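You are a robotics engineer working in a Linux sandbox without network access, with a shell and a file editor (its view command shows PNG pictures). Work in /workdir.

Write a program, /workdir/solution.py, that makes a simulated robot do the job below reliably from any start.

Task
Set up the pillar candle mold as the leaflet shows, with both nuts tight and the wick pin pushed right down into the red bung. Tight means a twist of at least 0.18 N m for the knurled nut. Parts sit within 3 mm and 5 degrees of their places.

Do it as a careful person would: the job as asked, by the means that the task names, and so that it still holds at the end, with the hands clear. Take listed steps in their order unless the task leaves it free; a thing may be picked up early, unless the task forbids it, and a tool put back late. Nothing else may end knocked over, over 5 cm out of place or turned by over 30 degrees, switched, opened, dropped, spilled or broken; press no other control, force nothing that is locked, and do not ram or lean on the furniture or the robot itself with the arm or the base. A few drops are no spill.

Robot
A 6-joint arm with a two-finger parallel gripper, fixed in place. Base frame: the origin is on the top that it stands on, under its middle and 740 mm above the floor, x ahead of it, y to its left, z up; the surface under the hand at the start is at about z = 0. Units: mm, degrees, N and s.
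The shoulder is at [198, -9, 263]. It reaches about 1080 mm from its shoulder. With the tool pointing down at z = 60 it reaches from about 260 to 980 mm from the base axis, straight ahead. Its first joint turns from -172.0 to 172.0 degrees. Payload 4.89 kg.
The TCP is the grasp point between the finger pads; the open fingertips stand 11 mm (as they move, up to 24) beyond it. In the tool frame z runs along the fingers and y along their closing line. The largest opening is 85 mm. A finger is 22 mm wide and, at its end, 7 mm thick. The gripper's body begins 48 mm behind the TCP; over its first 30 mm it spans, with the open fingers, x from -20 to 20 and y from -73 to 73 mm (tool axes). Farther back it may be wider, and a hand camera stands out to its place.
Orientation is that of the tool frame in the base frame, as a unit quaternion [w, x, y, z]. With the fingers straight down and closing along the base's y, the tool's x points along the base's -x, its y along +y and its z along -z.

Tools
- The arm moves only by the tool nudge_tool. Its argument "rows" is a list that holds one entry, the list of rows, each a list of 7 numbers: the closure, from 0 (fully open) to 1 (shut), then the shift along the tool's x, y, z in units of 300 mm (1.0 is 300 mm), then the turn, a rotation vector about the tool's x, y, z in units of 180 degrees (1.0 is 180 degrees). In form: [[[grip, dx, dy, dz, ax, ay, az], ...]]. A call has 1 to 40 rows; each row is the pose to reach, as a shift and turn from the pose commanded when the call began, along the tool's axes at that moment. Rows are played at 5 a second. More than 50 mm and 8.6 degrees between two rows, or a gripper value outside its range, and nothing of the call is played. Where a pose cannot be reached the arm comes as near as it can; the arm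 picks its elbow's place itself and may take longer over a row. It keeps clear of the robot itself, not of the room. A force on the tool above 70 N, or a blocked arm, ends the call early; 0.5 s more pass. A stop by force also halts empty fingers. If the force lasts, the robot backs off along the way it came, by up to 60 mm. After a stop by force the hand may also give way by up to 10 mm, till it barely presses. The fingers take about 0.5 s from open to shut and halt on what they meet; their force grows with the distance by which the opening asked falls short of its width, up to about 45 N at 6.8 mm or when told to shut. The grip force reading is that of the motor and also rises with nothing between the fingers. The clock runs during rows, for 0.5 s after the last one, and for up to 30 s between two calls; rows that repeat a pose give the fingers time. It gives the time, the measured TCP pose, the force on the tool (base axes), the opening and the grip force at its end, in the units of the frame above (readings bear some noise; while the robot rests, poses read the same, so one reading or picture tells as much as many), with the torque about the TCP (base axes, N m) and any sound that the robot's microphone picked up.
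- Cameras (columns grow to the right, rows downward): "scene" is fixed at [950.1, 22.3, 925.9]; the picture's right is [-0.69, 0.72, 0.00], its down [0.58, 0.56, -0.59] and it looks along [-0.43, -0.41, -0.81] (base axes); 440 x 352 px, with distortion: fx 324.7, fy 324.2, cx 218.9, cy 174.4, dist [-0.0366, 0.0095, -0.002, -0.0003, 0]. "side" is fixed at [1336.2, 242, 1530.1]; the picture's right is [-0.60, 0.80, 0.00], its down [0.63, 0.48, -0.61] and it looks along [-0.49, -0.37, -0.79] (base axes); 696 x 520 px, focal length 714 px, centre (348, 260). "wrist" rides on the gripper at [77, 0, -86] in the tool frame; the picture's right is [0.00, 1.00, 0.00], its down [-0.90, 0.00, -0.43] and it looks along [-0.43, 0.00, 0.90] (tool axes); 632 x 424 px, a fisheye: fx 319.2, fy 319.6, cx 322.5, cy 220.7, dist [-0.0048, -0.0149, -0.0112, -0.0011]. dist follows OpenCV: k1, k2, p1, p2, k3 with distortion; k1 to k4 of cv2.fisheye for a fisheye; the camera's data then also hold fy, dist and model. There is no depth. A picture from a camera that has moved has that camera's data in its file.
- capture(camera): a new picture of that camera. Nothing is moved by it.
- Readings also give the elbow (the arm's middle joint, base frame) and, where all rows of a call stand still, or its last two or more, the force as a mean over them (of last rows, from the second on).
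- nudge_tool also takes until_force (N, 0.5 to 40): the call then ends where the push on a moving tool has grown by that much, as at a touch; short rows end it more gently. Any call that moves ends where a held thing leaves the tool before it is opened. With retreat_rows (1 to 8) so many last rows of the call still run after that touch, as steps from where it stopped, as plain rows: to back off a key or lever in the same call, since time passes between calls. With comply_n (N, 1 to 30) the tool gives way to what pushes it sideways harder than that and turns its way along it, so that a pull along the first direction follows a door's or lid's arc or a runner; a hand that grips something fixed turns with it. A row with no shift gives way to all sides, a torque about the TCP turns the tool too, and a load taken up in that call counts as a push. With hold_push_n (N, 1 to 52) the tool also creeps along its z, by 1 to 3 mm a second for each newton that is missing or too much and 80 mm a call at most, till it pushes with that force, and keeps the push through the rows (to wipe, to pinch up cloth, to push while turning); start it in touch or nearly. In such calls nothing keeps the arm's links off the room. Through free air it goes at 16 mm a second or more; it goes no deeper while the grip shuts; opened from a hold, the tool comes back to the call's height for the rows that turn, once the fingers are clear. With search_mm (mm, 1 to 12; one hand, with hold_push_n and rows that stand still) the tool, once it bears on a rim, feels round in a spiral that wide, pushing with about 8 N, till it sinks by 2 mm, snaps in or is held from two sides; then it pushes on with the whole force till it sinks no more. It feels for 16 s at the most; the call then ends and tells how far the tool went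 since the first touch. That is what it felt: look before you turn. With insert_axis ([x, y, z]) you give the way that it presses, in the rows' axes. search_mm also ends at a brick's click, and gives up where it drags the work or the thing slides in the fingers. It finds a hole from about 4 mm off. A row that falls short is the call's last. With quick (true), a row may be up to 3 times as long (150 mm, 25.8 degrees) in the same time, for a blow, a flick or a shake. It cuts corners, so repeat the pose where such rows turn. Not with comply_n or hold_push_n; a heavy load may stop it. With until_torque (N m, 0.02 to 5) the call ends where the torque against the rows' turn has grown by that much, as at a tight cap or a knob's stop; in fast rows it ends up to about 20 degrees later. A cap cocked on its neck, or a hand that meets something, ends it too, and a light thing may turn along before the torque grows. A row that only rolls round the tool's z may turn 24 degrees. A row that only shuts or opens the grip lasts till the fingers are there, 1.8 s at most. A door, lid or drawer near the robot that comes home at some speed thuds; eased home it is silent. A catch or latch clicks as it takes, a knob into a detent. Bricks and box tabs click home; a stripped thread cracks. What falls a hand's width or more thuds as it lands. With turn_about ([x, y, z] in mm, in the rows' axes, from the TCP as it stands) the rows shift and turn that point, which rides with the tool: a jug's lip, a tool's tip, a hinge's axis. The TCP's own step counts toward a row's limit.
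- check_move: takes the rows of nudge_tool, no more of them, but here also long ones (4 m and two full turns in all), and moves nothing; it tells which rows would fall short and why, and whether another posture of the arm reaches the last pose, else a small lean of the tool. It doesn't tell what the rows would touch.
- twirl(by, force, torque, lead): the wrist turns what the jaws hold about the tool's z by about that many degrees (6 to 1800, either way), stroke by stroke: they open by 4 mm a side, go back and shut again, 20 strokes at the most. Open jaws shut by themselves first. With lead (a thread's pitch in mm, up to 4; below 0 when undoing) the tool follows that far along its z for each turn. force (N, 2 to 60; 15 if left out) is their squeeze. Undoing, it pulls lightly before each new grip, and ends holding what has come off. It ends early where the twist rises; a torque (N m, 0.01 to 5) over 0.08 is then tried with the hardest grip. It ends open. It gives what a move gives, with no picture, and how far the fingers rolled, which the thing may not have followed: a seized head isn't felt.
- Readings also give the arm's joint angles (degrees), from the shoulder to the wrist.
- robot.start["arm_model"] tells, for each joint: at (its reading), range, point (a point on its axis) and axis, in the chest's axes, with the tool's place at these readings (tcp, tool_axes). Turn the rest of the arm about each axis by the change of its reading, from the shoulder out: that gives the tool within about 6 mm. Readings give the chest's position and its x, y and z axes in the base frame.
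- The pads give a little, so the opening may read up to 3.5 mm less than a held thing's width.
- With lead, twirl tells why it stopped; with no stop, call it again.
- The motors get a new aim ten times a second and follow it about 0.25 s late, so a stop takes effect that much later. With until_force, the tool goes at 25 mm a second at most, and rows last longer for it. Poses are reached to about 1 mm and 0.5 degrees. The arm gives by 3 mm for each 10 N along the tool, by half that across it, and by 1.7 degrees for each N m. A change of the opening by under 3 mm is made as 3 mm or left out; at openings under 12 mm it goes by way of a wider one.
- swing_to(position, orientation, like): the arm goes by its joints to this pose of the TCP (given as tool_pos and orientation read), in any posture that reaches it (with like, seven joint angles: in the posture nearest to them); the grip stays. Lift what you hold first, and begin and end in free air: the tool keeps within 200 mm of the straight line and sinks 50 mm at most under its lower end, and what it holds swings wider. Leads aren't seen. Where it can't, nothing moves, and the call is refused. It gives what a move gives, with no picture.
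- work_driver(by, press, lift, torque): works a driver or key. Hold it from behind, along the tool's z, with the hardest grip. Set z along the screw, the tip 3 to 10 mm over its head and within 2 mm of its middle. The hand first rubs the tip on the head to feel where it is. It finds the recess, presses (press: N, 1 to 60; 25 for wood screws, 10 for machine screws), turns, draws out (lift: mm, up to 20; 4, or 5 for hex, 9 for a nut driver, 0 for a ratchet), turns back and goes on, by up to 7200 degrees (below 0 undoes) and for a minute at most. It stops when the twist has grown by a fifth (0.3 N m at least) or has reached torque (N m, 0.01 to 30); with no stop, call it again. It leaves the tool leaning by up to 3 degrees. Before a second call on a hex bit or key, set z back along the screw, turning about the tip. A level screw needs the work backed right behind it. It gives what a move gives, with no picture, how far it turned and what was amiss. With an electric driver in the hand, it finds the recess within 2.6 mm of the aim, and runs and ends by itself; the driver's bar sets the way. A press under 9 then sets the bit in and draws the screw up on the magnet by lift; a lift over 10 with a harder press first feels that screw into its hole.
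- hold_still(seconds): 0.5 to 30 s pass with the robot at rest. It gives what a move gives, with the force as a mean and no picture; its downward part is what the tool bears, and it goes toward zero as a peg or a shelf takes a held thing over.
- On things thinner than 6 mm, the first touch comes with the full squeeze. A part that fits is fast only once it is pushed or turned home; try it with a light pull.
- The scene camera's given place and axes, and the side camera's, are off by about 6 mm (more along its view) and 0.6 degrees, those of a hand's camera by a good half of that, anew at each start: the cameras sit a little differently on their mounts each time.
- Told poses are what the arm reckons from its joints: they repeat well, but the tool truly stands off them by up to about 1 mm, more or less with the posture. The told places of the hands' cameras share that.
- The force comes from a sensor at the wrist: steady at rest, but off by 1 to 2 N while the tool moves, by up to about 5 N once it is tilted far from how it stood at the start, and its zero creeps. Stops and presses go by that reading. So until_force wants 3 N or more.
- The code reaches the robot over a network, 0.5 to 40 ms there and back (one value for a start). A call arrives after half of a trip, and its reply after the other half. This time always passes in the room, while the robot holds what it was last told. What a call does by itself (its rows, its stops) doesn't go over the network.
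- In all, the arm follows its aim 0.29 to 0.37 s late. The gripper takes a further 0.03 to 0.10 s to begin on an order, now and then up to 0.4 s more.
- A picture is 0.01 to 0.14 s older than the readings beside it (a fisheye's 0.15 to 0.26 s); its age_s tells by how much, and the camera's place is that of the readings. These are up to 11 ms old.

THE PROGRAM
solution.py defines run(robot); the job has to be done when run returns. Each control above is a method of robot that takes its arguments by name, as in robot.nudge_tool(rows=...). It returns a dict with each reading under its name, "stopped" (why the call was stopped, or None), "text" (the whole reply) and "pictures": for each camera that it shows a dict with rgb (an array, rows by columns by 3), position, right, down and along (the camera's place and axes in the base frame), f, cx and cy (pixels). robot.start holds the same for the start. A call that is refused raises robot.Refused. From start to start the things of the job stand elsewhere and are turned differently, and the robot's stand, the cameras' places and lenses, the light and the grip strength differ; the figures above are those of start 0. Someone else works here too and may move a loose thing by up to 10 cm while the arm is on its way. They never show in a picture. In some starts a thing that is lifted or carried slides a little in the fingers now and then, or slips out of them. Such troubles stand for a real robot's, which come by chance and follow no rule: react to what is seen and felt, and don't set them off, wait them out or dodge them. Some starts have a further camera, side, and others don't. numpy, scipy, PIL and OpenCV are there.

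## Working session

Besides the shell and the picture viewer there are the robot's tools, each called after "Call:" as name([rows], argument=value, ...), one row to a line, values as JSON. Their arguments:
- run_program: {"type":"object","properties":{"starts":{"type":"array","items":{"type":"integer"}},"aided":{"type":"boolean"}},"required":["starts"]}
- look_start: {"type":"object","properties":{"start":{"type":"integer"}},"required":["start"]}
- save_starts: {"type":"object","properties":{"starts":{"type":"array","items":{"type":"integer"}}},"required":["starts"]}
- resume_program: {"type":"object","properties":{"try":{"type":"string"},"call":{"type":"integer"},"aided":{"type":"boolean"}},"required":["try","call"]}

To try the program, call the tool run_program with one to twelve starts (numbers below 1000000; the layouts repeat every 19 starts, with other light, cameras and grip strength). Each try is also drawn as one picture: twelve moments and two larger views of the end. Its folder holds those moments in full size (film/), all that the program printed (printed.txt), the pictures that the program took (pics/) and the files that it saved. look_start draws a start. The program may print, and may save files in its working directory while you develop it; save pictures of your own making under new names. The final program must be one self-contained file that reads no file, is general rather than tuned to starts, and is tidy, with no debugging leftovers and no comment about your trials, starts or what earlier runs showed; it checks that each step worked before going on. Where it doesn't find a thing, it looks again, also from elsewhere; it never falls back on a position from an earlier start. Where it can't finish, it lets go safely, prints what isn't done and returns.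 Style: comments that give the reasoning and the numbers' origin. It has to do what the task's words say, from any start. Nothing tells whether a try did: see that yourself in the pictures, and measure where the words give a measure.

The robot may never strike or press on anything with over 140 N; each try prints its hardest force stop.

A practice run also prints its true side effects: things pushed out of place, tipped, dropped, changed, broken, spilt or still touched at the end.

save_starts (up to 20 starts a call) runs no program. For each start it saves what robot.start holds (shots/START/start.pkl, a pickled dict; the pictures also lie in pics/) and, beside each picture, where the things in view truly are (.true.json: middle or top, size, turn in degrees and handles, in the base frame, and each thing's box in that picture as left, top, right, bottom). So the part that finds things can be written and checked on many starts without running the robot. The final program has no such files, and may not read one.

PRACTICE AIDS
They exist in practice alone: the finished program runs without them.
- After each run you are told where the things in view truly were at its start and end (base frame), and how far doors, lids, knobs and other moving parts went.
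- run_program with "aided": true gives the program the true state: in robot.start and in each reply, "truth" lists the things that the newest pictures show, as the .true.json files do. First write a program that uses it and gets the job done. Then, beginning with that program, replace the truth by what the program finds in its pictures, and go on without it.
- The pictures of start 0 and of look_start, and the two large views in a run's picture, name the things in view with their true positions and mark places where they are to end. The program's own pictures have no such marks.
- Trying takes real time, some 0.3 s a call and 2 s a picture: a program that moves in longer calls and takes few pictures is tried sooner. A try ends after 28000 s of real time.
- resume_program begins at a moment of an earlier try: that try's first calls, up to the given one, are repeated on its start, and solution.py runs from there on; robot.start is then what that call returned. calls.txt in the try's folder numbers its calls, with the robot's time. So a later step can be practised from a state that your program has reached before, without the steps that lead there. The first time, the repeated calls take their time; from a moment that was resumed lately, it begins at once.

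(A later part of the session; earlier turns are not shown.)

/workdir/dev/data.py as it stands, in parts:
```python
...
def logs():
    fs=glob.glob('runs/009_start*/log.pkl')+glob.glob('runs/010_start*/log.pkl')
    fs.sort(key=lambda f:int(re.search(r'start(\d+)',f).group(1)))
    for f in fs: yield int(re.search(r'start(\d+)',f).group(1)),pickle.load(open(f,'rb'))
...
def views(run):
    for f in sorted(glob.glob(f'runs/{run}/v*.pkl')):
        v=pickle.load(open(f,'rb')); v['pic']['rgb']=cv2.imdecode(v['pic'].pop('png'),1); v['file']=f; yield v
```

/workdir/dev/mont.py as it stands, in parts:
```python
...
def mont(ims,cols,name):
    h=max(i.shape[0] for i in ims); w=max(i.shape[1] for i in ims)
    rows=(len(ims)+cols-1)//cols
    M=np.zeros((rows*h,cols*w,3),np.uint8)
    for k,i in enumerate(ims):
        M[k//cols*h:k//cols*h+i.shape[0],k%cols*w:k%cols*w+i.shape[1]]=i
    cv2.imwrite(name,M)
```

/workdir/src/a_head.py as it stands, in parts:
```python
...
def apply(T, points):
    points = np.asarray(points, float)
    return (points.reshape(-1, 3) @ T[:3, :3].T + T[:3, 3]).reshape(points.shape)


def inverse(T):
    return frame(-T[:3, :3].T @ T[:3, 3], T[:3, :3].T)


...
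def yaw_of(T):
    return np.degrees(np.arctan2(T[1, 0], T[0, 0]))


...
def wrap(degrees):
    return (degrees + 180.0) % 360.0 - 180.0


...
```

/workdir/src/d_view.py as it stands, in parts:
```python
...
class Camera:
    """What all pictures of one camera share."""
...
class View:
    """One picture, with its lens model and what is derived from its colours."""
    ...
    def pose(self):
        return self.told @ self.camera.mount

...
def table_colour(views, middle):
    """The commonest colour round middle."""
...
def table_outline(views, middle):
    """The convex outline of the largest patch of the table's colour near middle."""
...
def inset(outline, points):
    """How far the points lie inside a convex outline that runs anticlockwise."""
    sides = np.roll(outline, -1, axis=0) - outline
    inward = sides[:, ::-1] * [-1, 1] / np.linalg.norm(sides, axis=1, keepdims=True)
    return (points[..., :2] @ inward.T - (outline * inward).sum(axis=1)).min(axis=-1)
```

```bash
cd /workdir && cat dev/load.py dev/data.py dev/mont.py; echo ------; cat tmp/det.py; echo ------; cat tmp/cal.py; echo ------; cat tmp/det2.py; echo -----; cat dev/collect.py; ls runs; ls runs/012_start3
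```

```text
import sys,pickle,time; sys.path.insert(0,'/workdir/dev')
import geo; from mont import mont; from data import *
for _f in ('a_head','b_arm','c_world','d_view'): exec(compile(open(f'/workdir/src/{_f}.py').read(),_f,'exec'))
np.set_printoptions(precision=2,suppress=True,linewidth=220)
NAMES={'silicone bung':BUNG,'clear mold tube':TUBE,'pouring collar':COLLAR,'clamp bar':BAR,'knurled nut':NUT,'wick pin':PIN}
def tpose(t): return upright(*t['centre'][:2],t['centre'][2]-t['size'][2]/2,t['yaw'])
def wview(pic,arm,cam): return View(pic,cam,arm['grip_width'],measured_pose(arm))
def overlay(view,items,size=400,half=None,world=None,centre=None,gamma=.75):
    shape,pose=items[0]; u=view.pixels(apply(pose,shape.hull)); c=(u.max(0)+u.min(0))/2 if centre is None else np.array(centre,float)
    half=half or (u.max(0)-u.min(0)).max()/2+12; s=size/2/half; o=c-half
    rgb=view.picture['rgb'].copy(); rgb[view.open==0]=rgb[view.open==0]//2+np.array([30,0,30],np.uint8)
    im=cv2.warpAffine(rgb,np.array([[s,0,-o[0]*s],[0,s,-o[1]*s]]),(size,size),flags=cv2.INTER_CUBIC)[:,:,::-1]
    im=(255*(im/255.)**gamma).astype(np.uint8).copy()
    for shape,pose in items:
        P,T=Sighting(shape,[view],world).edges(view,pose)
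        for q in (view.pixels(apply(pose,P))-o)*s: cv2.circle(im,(int(q[0]*16),int(q[1]*16)),12,(0,255,0),-1,cv2.LINE_AA,4)
    return im
import glob,pickle,re
def logs():
    fs=glob.glob('runs/009_start*/log.pkl')+glob.glob('runs/010_start*/log.pkl')
    fs.sort(key=lambda f:int(re.search(r'start(\d+)',f).group(1)))
    for f in fs: yield int(re.search(r'start(\d+)',f).group(1)),pickle.load(open(f,'rb'))
import cv2
def views(run):
    for f in sorted(glob.glob(f'runs/{run}/v*.pkl')):
        v=pickle.load(open(f,'rb')); v['pic']['rgb']=cv2.imdecode(v['pic'].pop('png'),1); v['file']=f; yield v
import pickle,cv2,numpy as np,json,sys
def mont(ims,cols,name):
    h=max(i.shape[0] for i in ims); w=max(i.shape[1] for i in ims)
    rows=(len(ims)+cols-1)//cols
    M=np.zeros((rows*h,cols*w,3),np.uint8)
    for k,i in enumerate(ims):
        M[k//cols*h:k//cols*h+i.shape[0],k%cols*w:k%cols*w+i.shape[1]]=i
    cv2.imwrite(name,M)
------
exec(open('dev/load.py').read())
ims=[]
def best(S,rest,spots,yaws,keep,reach,spin):
    r=[(S.quality(p),p) for p in (S.settle(p,reach,spin) for p in S.propose(rest,spots,yaws,keep))]
    return sorted(r,key=lambda t:-t[0])
def rep(r,true,m=180):
    if not r: return 'NONE'
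    e=inverse(true)@r[0][1]; other=[q for q,p in r if distance(p,true)>20]
    return f"q{r[0][0]:.2f}/{max(other+[0]):.2f} {e[0,3]:.1f} {e[1,3]:.1f} {wrap(yaw_of(e)*360/m)*m/360 if m else 0:.1f}"
for s,log in logs():
    t0=time.time(); cam=Camera(); sc=Camera(); W=World(); T=log['truth']
    c=log['start']['pictures']['scene']; mid=geo.onz(c,np.array([c['cx'],c['cy']]),0)
    scene=View(c,sc); sc.table=table_colour([scene],mid)
    first=wview(log['first']['pictures']['wrist'],log['first']['arm'],cam); cam.table=table_colour([first],mid)
    out=table_outline([scene,first],mid)
    sp=spots_round(mid,700,30); sp=sp[inset(out,sp)>-120]
    S=Sighting(LEAFLET,[scene,first]); r=[]
    for p in S.propose(np.eye(4),sp,np.arange(0,360,12),3):
        p=S.propose(np.eye(4),spots_round(p[:3,3],60,8),yaw_of(p)+np.arange(-15,16,3),1)[0]
        p=S.settle(p,36,6); r.append((S.quality(p),p)); r.sort(key=lambda t:-t[0])
    tl=tpose([t for t in T if t['name']=='leaflet'][0])@frame((0,-96.5)); line=f"{s} leaflet {rep(r,tl,360)} {time.time()-t0:.1f}s"
    W.leaflet=W.add(LEAFLET,r[0][1])
    sp=spots_round(mid,500,8); sp=sp[inset(out,sp)>50]
    r2=best(Sighting(PLATE,[first],W),np.eye(4),sp,np.arange(0,180,8),2,9,6)
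    print(line,'| plate',rep(r2,log['plate']),f'{time.time()-t0:.1f}s')
------
exec(open('dev/load.py').read())
import sys
keys=sys.argv[1].split(',')
PAD=Shape(spacing=1).box(22,7,37); R=[]; ims=[]
for s,log in logs():
    t0=time.time(); cam=Camera()
    V=[wview(log[k]['pictures']['wrist'],log[k]['arm'],cam) for k in keys]
    P=log['plate']; starts=[]
    for v in V:
        S=Sighting(PLATE,[v]); p=S.search(P,grid((12,1.5),(12,1.5),0,0,0,0))
        starts.append(S.refine(lambda x:nudged(p,x),np.array([5,5,5,.5,.5,1]),(4,2)))
    X={}
    def place(x):
        X['x']=x; cam.mount=nudged(np.eye(4),x[3:9]); return nudged(P,[x[0],x[1],0,0,0,x[2]])
    S=Sighting(PLATE,V)
    pose=S.refine(place,np.array([10,10,3,3,3,5,.4,.4,.4]),(2,2,1.5),starts)
    v=View(log['s1']['pictures']['wrist'],cam); T=measured_pose(log['s1']['arm']); r=[]; it=[]
    for side in (-1,1):
        p0=T@frame((0,46*side,-26)); Sp=Sighting(PAD,[v]); p=Sp.refine(lambda x:nudged(p0,[x[0],x[1],x[2],0,0,0]),np.array([3,3,.01]),(5,3,2,1.5)); r+=list((inverse(p0)@p)[:2,3]); it.append((PAD,p))
    R.append(r)
    if len(sys.argv)>2:
        print(s,X['x'],S.supports([pose],pose),np.array(r))
        pickle.dump((cam.mount,pose),open(f'tmp/cal{s}.pkl','wb'))
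    if s in (40,200): ims+=[overlay(v,[i],400) for i in it]
print(keys,np.mean(R,0),np.std(R,0))
mont(ims,4,'tmp/a.png')
------
exec(open('dev/load.py').read())
exec(open('tmp/det.py').read().split('for s,log')[0].split('\n',1)[1])
ims=[]
for s,log in logs():
    t0=time.time(); cam=Camera(); W=World(); T=log['truth']
    cam.mount,P=pickle.load(open(f'tmp/cal{s}.pkl','rb')); mid=P[:3,3]
    V=[wview(log[k]['pictures']['wrist'],log[k]['arm'],cam) for k in ['s0','s1','s2','c0','c1','c2','c3']]
    cam.table=table_colour(V[:3],mid); out=table_outline(V[:3],mid)
    tl=tpose([t for t in T if t['name']=='leaflet'][0])@frame((0,-96.5,.5))
    S=Sighting(LEAFLET,V); p=S.settle(shifted(tl,10,-15),30,4); line=f"{s:3d} L {rep([(S.quality(p),p)],tl,360)}"
    W.leaflet=W.add(LEAFLET,p); W.plate=W.add(PLATE,P)
    sp=spots_round(mid,600,5); sp=sp[inset(out,sp)>10]
    for k in (PIN,BUNG,BAR,COLLAR,NUT,NUT,TUBE):
        S=Sighting(k.shape,V,W); r=best(S,k.rest(0),sp,np.arange(0,180,6) if k is BAR else [0],4,6,6 if k is BAR else 0)
        ts=[tpose(t) for t in T if NAMES.get(t['name']) is k]
        t=min(ts,key=lambda t:distance(t,r[0][1])) if r else ts[0]
        r=[x for x in r if x is r[0] or all(distance(x[1],u)>20 for u in ts)]
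        line+=f" |{k.name} {rep(r,t if k is BAR else frame(t[:3,3]),180 if k is BAR else 0)[:-4 if k is not BAR else None]}"
        if r: th=W.add(k.shape,r[0][1],k)
        if k is PIN:
            S=Sighting(HOLDER,V,W,[th]); h=frame(th.pose[:2,3]); h=max((S.settle(h@turn('z',y),6,12) for y in range(0,90,22)),key=S.quality)
            line+=f" H {rep([(S.quality(h),h)],at_height(t,0),90)}"; W.holder=W.add(HOLDER,h)
    print(line,f'{time.time()-t0:.0f}s')
-----
import pickle
def run(robot):
    arm=Arm(robot); K=arm.kinematics
    T={}
    def see(o):
        for t in o.get('truth',[]): T[(t['name'],tuple(np.round(np.array(t['centre'])/30)))]=t
    see(robot.start)
    pin=[t for t in T.values() if t['name']=='wick pin'][0]
    plate=upright(*pin['centre'][:2],0,pin['yaw'])@frame((-199.3,-80.4,0))
    log={'start':robot.start,'plate':plate}
    def snap(n):
        o=robot.capture(camera='wrist'); see(o); o['arm']=dict(arm.reading); log[n]=o
    def go(G):
        for k in range(12):
            if K.solve(G) is not None: break
            b=np.radians(K.bearing(G)); s=-1 if np.hypot(G[0,3]-60,G[1,3])>500 else 1
            G=shifted(G,s*15*np.cos(b),s*15*np.sin(b))
        else: print('unreachable'); return False
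        r=arm.move(G,rest=2); e=inverse(G)@arm.measured
        if r or np.linalg.norm(e[:3,3])>2: print('miss',r,e[:3,3],rotvec(e),arm.joints,K.solve(G))
        return True
    go(at_height(arm.pose,max(340,arm.pose[2,3])))
    c=np.mean([t['centre'] for t in T.values() if t['name'] in('silicone bung','clamp bar')],0)
    b=K.bearing(frame(c))
    go(hanging((c[0],c[1],340),b+180,8)); arm.settle(); snap('first')
    y=yaw_of(plate)-90
    for k,u in enumerate([-200,0,200]):
        go(hanging(apply(plate,(u,-30,330)),y,8)); snap(f's{k}')
    go(hanging(apply(plate,(0,0,300)),b+180))
    for k,j in enumerate([-135,-45,45,135]):
        go(hanging(apply(plate,(0,0,170)),K.bearing(plate)+170+j)); snap(f'c{k}')
    go(at_height(arm.pose,300))
    for k,t in enumerate(list(T.values())):
        if t['name'][-4:] in ('bung','tube','llar',' bar',' nut',' pin'):
            P=frame(t['centre']); G=hanging((*t['centre'][:2],200 if t['name']=='wick pin' else 175),K.bearing(P)+170)
            go(at_height(arm.pose,230))
            if go(at_height(G,230)) and go(G): snap(f'p{k}_'+t['name'].split()[-1])
    log['truth']=list(T.values())
    pickle.dump(log,open('log.pkl','wb'))
002_start0
003_start0
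004_start0
005_start0
006_start0
007_start0
008_start0
009_start0
009_start100
009_start120
009_start140
009_start160
009_start180
009_start20
009_start200
009_start220
009_start40
009_start60
009_start80
010_start240
010_start260
010_start280
010_start300
010_start320
010_start340
010_start360
011_start0
012_start1
012_start10
012_start11
012_start12
012_start2
012_start3
012_start4
012_start5
012_start6
012_start7
012_start8
012_start9
calls.txt
film
film.png
log.txt
pics
printed.txt
solution.py
v000.pkl
v001.pkl
v002.pkl
v003.pkl
v004.pkl
v005.pkl
v006.pkl
v007.pkl
v008.pkl
v009.pkl
v010.pkl
v011.pkl
v012.pkl
v013.pkl
v014.pkl
v015.pkl
v016.pkl
v017.pkl
v018.pkl
v019.pkl
v020.pkl
v021.pkl
v022.pkl
v023.pkl
v024.pkl
v025.pkl
v026.pkl
v027.pkl
v028.pkl
v029.pkl
v030.pkl
v031.pkl
v032.pkl
v033.pkl
v034.pkl
v035.pkl
v036.pkl
v037.pkl
v038.pkl
v039.pkl
v040.pkl
v041.pkl
v042.pkl
v043.pkl
v044.pkl
v045.pkl
v046.pkl
```

View /workdir/start0/pics/000_side.png

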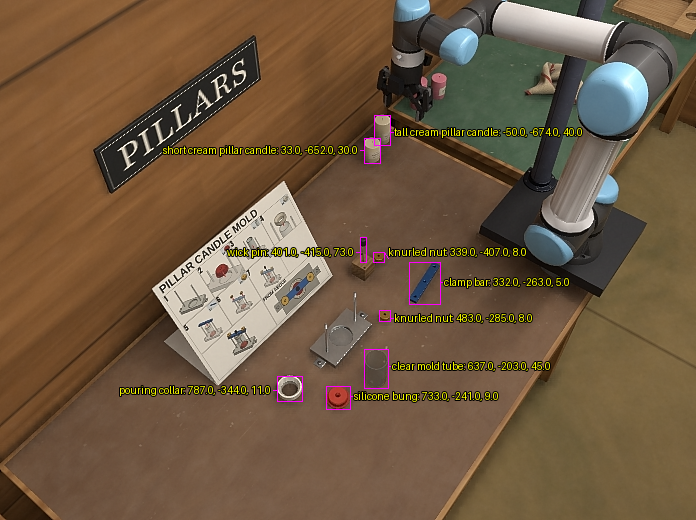

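View /workdir/start0/pics/000_wrist.png

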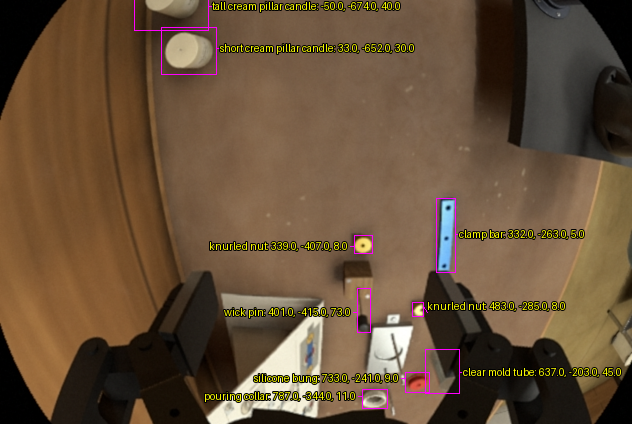

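```bash
cd /workdir && cat > tmp/m1.py <<'E'
exec(open('dev/load.py').read())
V=list(views('012_start3'))
print([ (i,v['tag']) for i,v in enumerate(V)])
ims=[v['pic']['rgb'][:,:,::-1] for v in V if v['tag'].startswith('held')][1::2]
mont(ims[:7]+[V[-2]['pic']['rgb'][:,:,::-1],V[-1]['pic']['rgb'][:,:,::-1]],3,'tmp/a.png')
E
python3 tmp/m1.py
```

```text
[(0, 'survey'), (1, 'survey'), (2, 'survey'), (3, 'update:bung'), (4, 'update:bung'), (5, 'held:bung'), (6, 'held:bung'), (7, 'note'), (8, 'note'), (9, 'update:tube'), (10, 'update:tube'), (11, 'held:tube'), (12, 'held:tube'), (13, 'note'), (14, 'note'), (15, 'update:collar'), (16, 'update:collar'), (17, 'held:collar'), (18, 'held:collar'), (19, 'note'), (20, 'note'), (21, 'update:bar'), (22, 'update:bar'), (23, 'held:bar'), (24, 'held:bar'), (25, 'note'), (26, 'update:nut'), (27, 'update:nut'), (28, 'held:nut'), (29, 'held:nut'), (30, 'note'), (31, 'note'), (32, 'update:nut'), (33, 'update:nut'), (34, 'held:nut'), (35, 'held:nut'), (36, 'note'), (37, 'note'), (38, 'note'), (39, 'note'), (40, 'note'), (41, 'update:pin'), (42, 'update:pin'), (43, 'held:pin'), (44, 'held:pin'), (45, 'note'), (46, 'note')]
```

View /workdir/tmp/a.png

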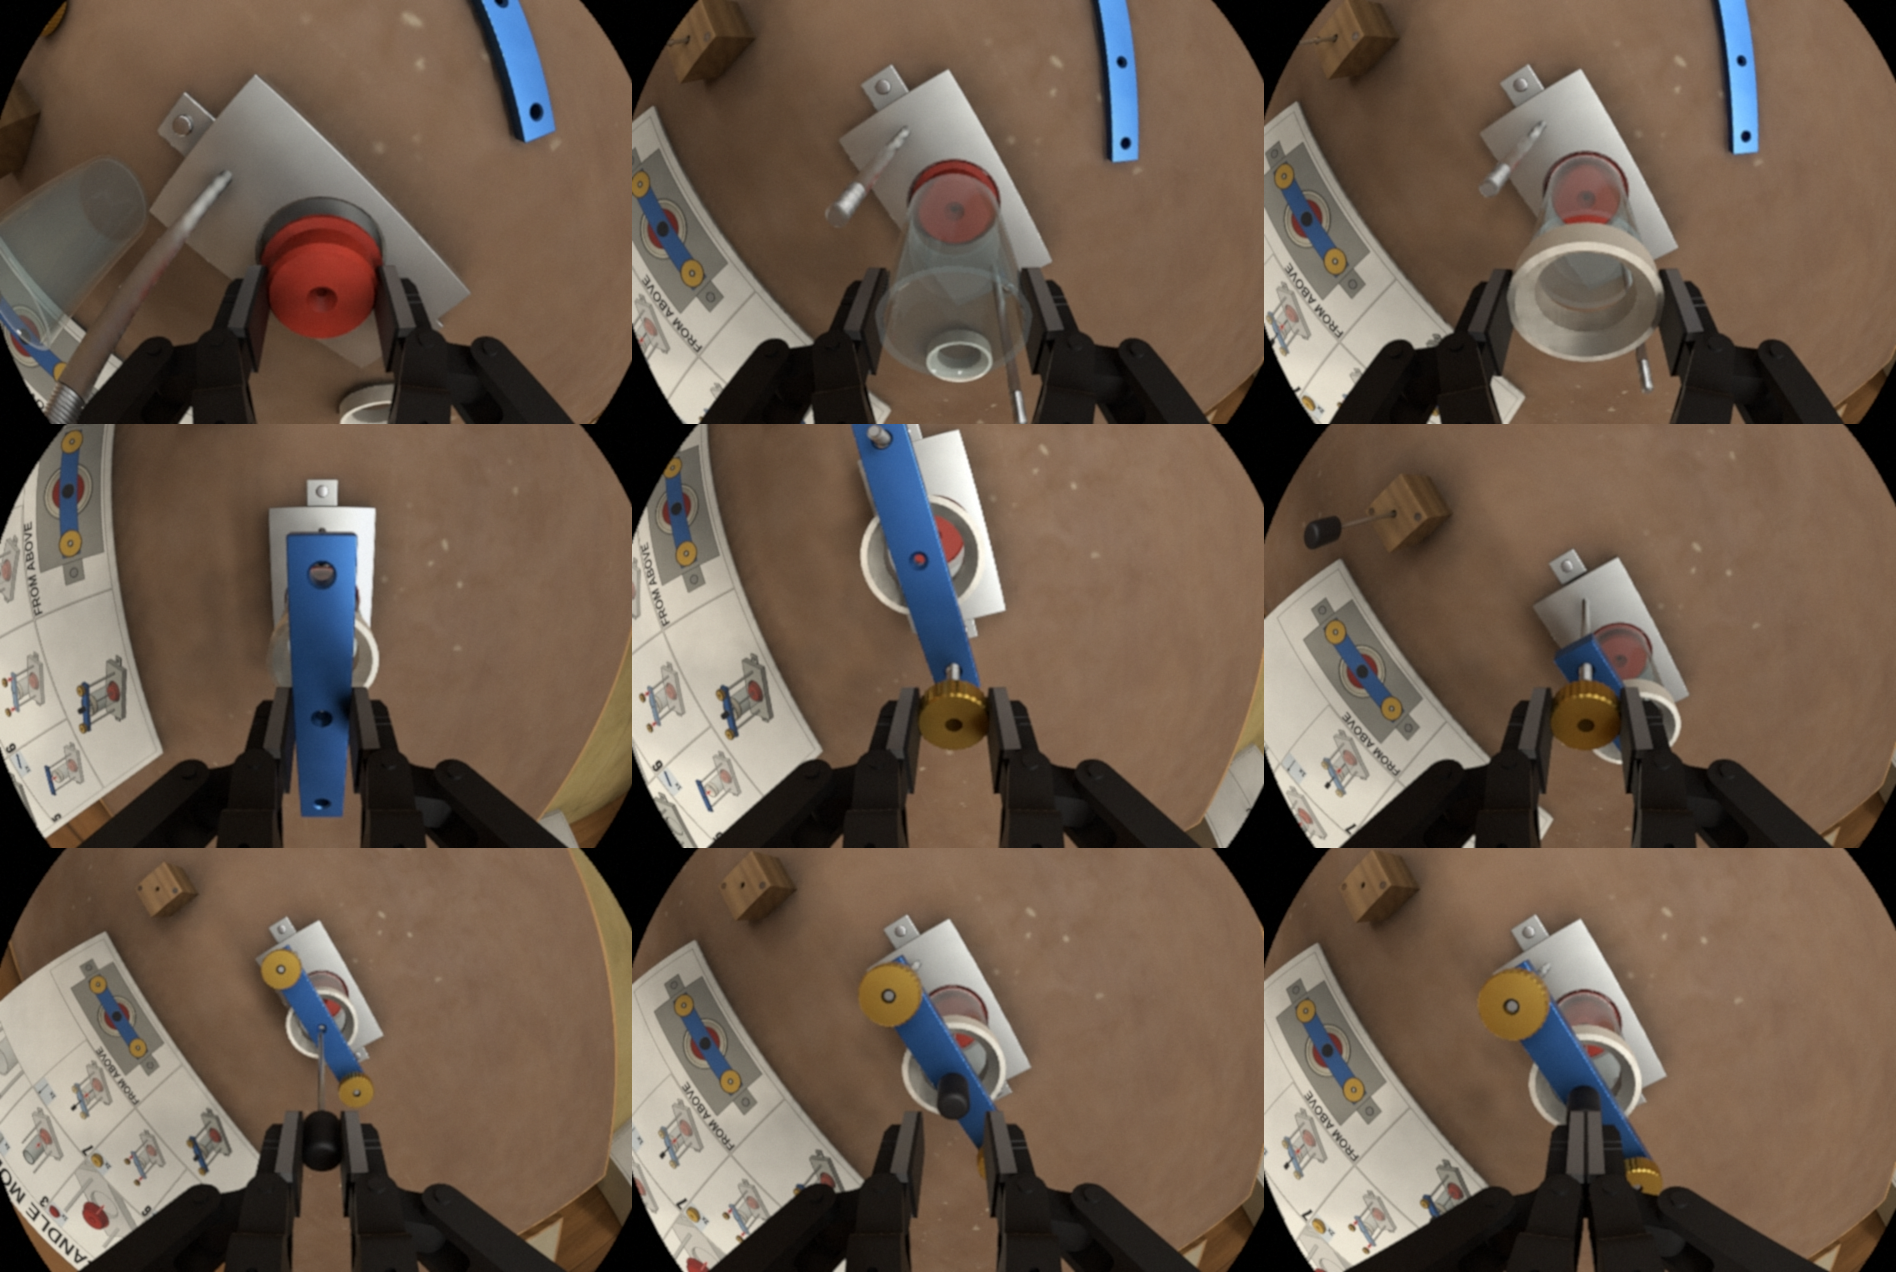

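```bash
cd /workdir && cp -r src src_ctx2 && cat runs/012_start3/log.txt | cut -c1-170 | head -70; sed -n 1,12p runs/012_start3/calls.txt | cut -c1-200; grep -n "twirl" runs/012_start3/calls.txt | cut -c1-330 | head -8
```

```text
['nut', 'nut', 'pin', 'bar', 'collar', 'tube', 'bung'] True
plan bung 12.7 [171.  495.    0.    0.   61.4]
grip bung 43.7 14.5
bung foot False 8.4 [-1.   0.6  3.2]
   note [('bung', 0, -1, 17, 0)]
press 25.8 23.1 want 26 [-11.3   7.5  40.1]
   note [('bung', -1, -1, 17, 0)]
plan tube 8.6 [106. 510.   0.   0.  68.]
grip tube 53.3 17.9
tube foot True 18.4 [ 1.5 -2.  -2.5]
   note [('bung', -1, -1, 17, 0), ('tube', -1, -1, 63, 1)]
press 108.5 100.4 want 102 [-8.5  5.3 37.2]
   note [('bung', -1, -1, 17, 0), ('tube', -1, -1, 57, 0)]
plan collar 12.6 [177. 510.   0.   0.  72.]
grip collar 57.7 17.5
collar foot False 94.2 [-0.3  0.2  3.1]
   note [('bung', -1, -1, 17, 0), ('tube', -1, -1, 57, 0), ('collar', 0, -1, 105, 0)]
press 116.4 116.6 want 116 [-2.2  1.  14.4]
   note [('bung', -1, -1, 17, 0), ('tube', -1, -1, 57, 0), ('collar', -1, -1, 105, 0)]
plan bar 12.7 [159. 180.   0.   0.  36.]
grip bar 22.1 29.3
bar foot True 116.2 [-0.1  0.4  0.8]
   note [('tube', -1, -1, 57, 0), ('collar', -1, -1, 105, 0), ('bar', -1, -1, 121, 0)]
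plan nut 14.7 [370. 525.   0.   0.  42.]
grip nut 28.1 29.9
nut foot True 132.4 [-0.1 -0.4  0.5]
   note [('collar', -1, -1, 105, 0), ('bar', -1, -1, 121, 0), ('nut', -56, -1, 140, 0)]
twirl 1070.0 None 157.0 None
twirl 880.0 None 154.3 None
   note [('collar', -1, -1, 105, 0), ('bar', -1, -1, 121, 0), ('nut', -56, -1, 134, 0)]
plan nut 14.7 [422. 510.   0.   0.  42.]
grip nut 28.1 30.0
nut foot True 132.3 [ 0.2 -0.5  0.4]
   note [('bar', -1, -1, 121, 0), ('nut', 56, -1, 140, 0), ('nut', -56, -1, 134, 0)]
twirl 1060.0 None 157.3 None
twirl 900.0 None 153.8 None
twirl 266.0 the twist at the wrist rose to the torque asked for 153.1 None
   note [('bar', 0, -1, 121, 0), ('nut', 56, -1, 134, 0), ('nut', -56, -1, 134, 0)]
twirl 81.0 the twist at the wrist rose to the torque asked for 154.5 None
   note [('bar', -1, -1, 121, 0), ('nut', 56, -1, 134, 0), ('nut', -56, -1, 134, 0)]
twirl 45.0 the twist at the wrist rose to the torque asked for 154.5 None
   note [('bar', -1, -1, 121, 0), ('nut', 56, -1, 134, 0), ('nut', -56, -1, 134, 0)]
twirl 40.0 the twist at the wrist rose to the torque asked for 154.4 None
   note [('bar', -1, -1, 121, 0), ('nut', 56, -1, 134, 0), ('nut', -56, -1, 134, 0)]
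plan pin 12.4 [500. 510.   0.   0.  30.]
grip pin 16.1 29.7
pin foot False 16.3 [-1.7  0.6 10.7]
   note [('pin', -1, -1, 84, 1), ('nut', 56, -1, 134, 0), ('nut', -56, -1, 134, 0)]
press 151.5 147.9 want 148 [-7.4  2.9 37.3]
   note [('pin', -1, -1, 81, 1), ('nut', 56, -1, 134, 0), ('nut', -56, -1, 134, 0)]
1 0.9 s nudge_tool
2 6.4 s nudge_tool
3 6.4 s capture
4 9.9 s nudge_tool
5 10.0 s capture
6 10.0 s capture
7 11.5 s swing_to
8 17.6 s nudge_tool
9 17.7 s capture
10 19.4 s nudge_tool
11 19.4 s capture
12 20.3 s nudge_tool
111:111 228.5 s twirl
112:112 290.3 s twirl
134:134 381.9 s twirl
135:135 443.3 s twirl
136:136 478.2 s twirl
142:142 500.5 s twirl
148:148 524.2 s twirl
154:154 544.1 s twirl
```

```bash
cd /workdir && git init -q 2>/dev/null; cat > .gitignore <<'E'
runs
shots
pics
tmp
start0
src_ctx2
E
cat > tmp/m2.py <<'E'
exec(open('dev/load.py').read())
for s,log in logs():
    sc=Camera(); c=log['start']['pictures']['scene']; scene=View(c,sc)
    al=scene.pose[:3,2]; mid=scene.eye-al*scene.eye[2]/al[2]; sc.table=table_colour([scene],mid)
    out=table_outline([scene],mid); T=log['truth']; P=log['plate']
    lf=[t for t in T if t['name']=='leaflet'][0]
    print(s,apply(inverse(P),mid)[:2],round(float(inset(out,mid))),'centroid',apply(inverse(P),np.r_[out.mean(0),0])[:2],'leaflet',apply(inverse(P),lf['centre'])[:2],round(wrap(lf['yaw']-yaw_of(P))),'hand',apply(inverse(P),log['start']['tool_pos']),'foot',apply(inverse(P),(60,0,0))[:2],list(log['start']['pictures']))
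E
python3 tmp/m2.py
```

```text
0 [139.36 109.68] 274 centroid [94.83 36.88] leaflet [-65.7 240.4] -2 hand [436.8 137.4 369.1] foot [ 540.3 -334.6] ['scene', 'wrist', 'side']
20 [191.09  36.73] 339 centroid [115.49  79.93] leaflet [-18.7 287.4] 0 hand [443.7 124.8 359.7] foot [ 540.3 -334.6] ['scene', 'wrist', 'side']
40 [166.87 -43.85] 377 centroid [83.76 -0.74] leaflet [-49.7 235.4] -7 hand [-88.   25.6 362.9] foot [ 440.3 -234.6] ['scene', 'wrist', 'side']
60 [156.1   91.13] 308 centroid [105.04 -43.22] leaflet [ 20.3 289.4] -1 hand [ -11.4 -262.3  362. ] foot [ 540.3 -234.6] ['scene', 'wrist', 'side']
80 [-62.48 -36.22] 382 centroid [-7.28 87.25] leaflet [ 63.3 281.4] -3 hand [ -24.8 -129.3  369.3] foot [-549.7 -224.6] ['scene', 'wrist', 'side']
100 [93.96 40.8 ] 356 centroid [-2.35 47.26] leaflet [  1.3 220.4] 0 hand [160.  126.1 333.8] foot [ 340.3 -334.6] ['scene', 'wrist', 'side']
120 [-76.38 -22.52] 405 centroid [-154.98   -3.76] leaflet [-30.51 256.47] -5 hand [ -31.78 -133.57  406.3 ] foot [-558.01 -191.84] ['scene', 'wrist', 'side']
140 [ 83.72 -34.63] 384 centroid [-25.88  13.63] leaflet [ 64.3 246.4] -11 hand [100.   40.2 361.7] foot [ 540.3 -334.6] ['scene', 'wrist', 'side']
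160 [109.14  37.83] 332 centroid [-186.06   86.1 ] leaflet [-118.7  194.4] -9 hand [  92.4 -110.7  367.4] foot [ 490.3 -284.6] ['scene', 'wrist', 'side']
180 [ 86.77 -26.95] 378 centroid [176.1 -38.5] leaflet [ 75.3 276.4] -3 hand [107.6  41.5 336.5] foot [ 540.3 -334.6] ['scene', 'wrist', 'side']
200 [-91.16 -77.62] 364 centroid [-225.86  -48.98] leaflet [-18.49 286.88] 2 hand [ 18.85 -18.59 387.7 ] foot [-557.3   -92.13] ['scene', 'wrist', 'side']
220 [205.58  -0.73] 388 centroid [108.4  50.8] leaflet [ 25.3 266.4] 7 hand [289.8 275.2 308.9] foot [ 440.3 -334.6] ['scene', 'wrist', 'side']
240 [175.06  61.32] 344 centroid [-29.94  69.32] leaflet [ 26.3 295.4] 0 hand [302.3 213.6 385.1] foot [ 540.3 -334.6] ['scene', 'wrist', 'side']
260 [-69.26 -72.42] 356 centroid [90.03 65.7 ] leaflet [ 53.3 238.4] -1 hand [-178.4   17.3  375.9] foot [-599.7 -274.6] ['scene', 'wrist', 'side']
280 [-278.17  116.08] 274 centroid [-99.28 -51.51] leaflet [ 10.5 229.6] -7 hand [ -95.92 -328.66  402.1 ] foot [-558.01 -292.25] ['scene', 'wrist', 'side']
300 [ 124.62 -128.43] 316 centroid [-105.1    42.43] leaflet [ 95.3 256.4] 0 hand [ -12.8 -222.1  310.9] foot [ 540.3 -284.6] ['scene', 'wrist', 'side']
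320 [-98.15  10.22] 393 centroid [-139.24   46.84] leaflet [-58.79 238.08] -3 hand [-172.   -107.34  318.5 ] foot [-558.01 -292.25] ['scene', 'wrist', 'side']
340 [161.76   9.73] 372 centroid [43.76 52.23] leaflet [ 23.3 293.4] -1 hand [253.    4.  348.5] foot [ 540.3 -334.6] ['scene', 'wrist', 'side']
360 [-139.43   31.96] 346 centroid [-136.6   92.3] leaflet [ 96.77 283.34] -1 hand [-185.65  218.    307.2 ] foot [-507.81 -242.04] ['scene', 'wrist', 'side']
```

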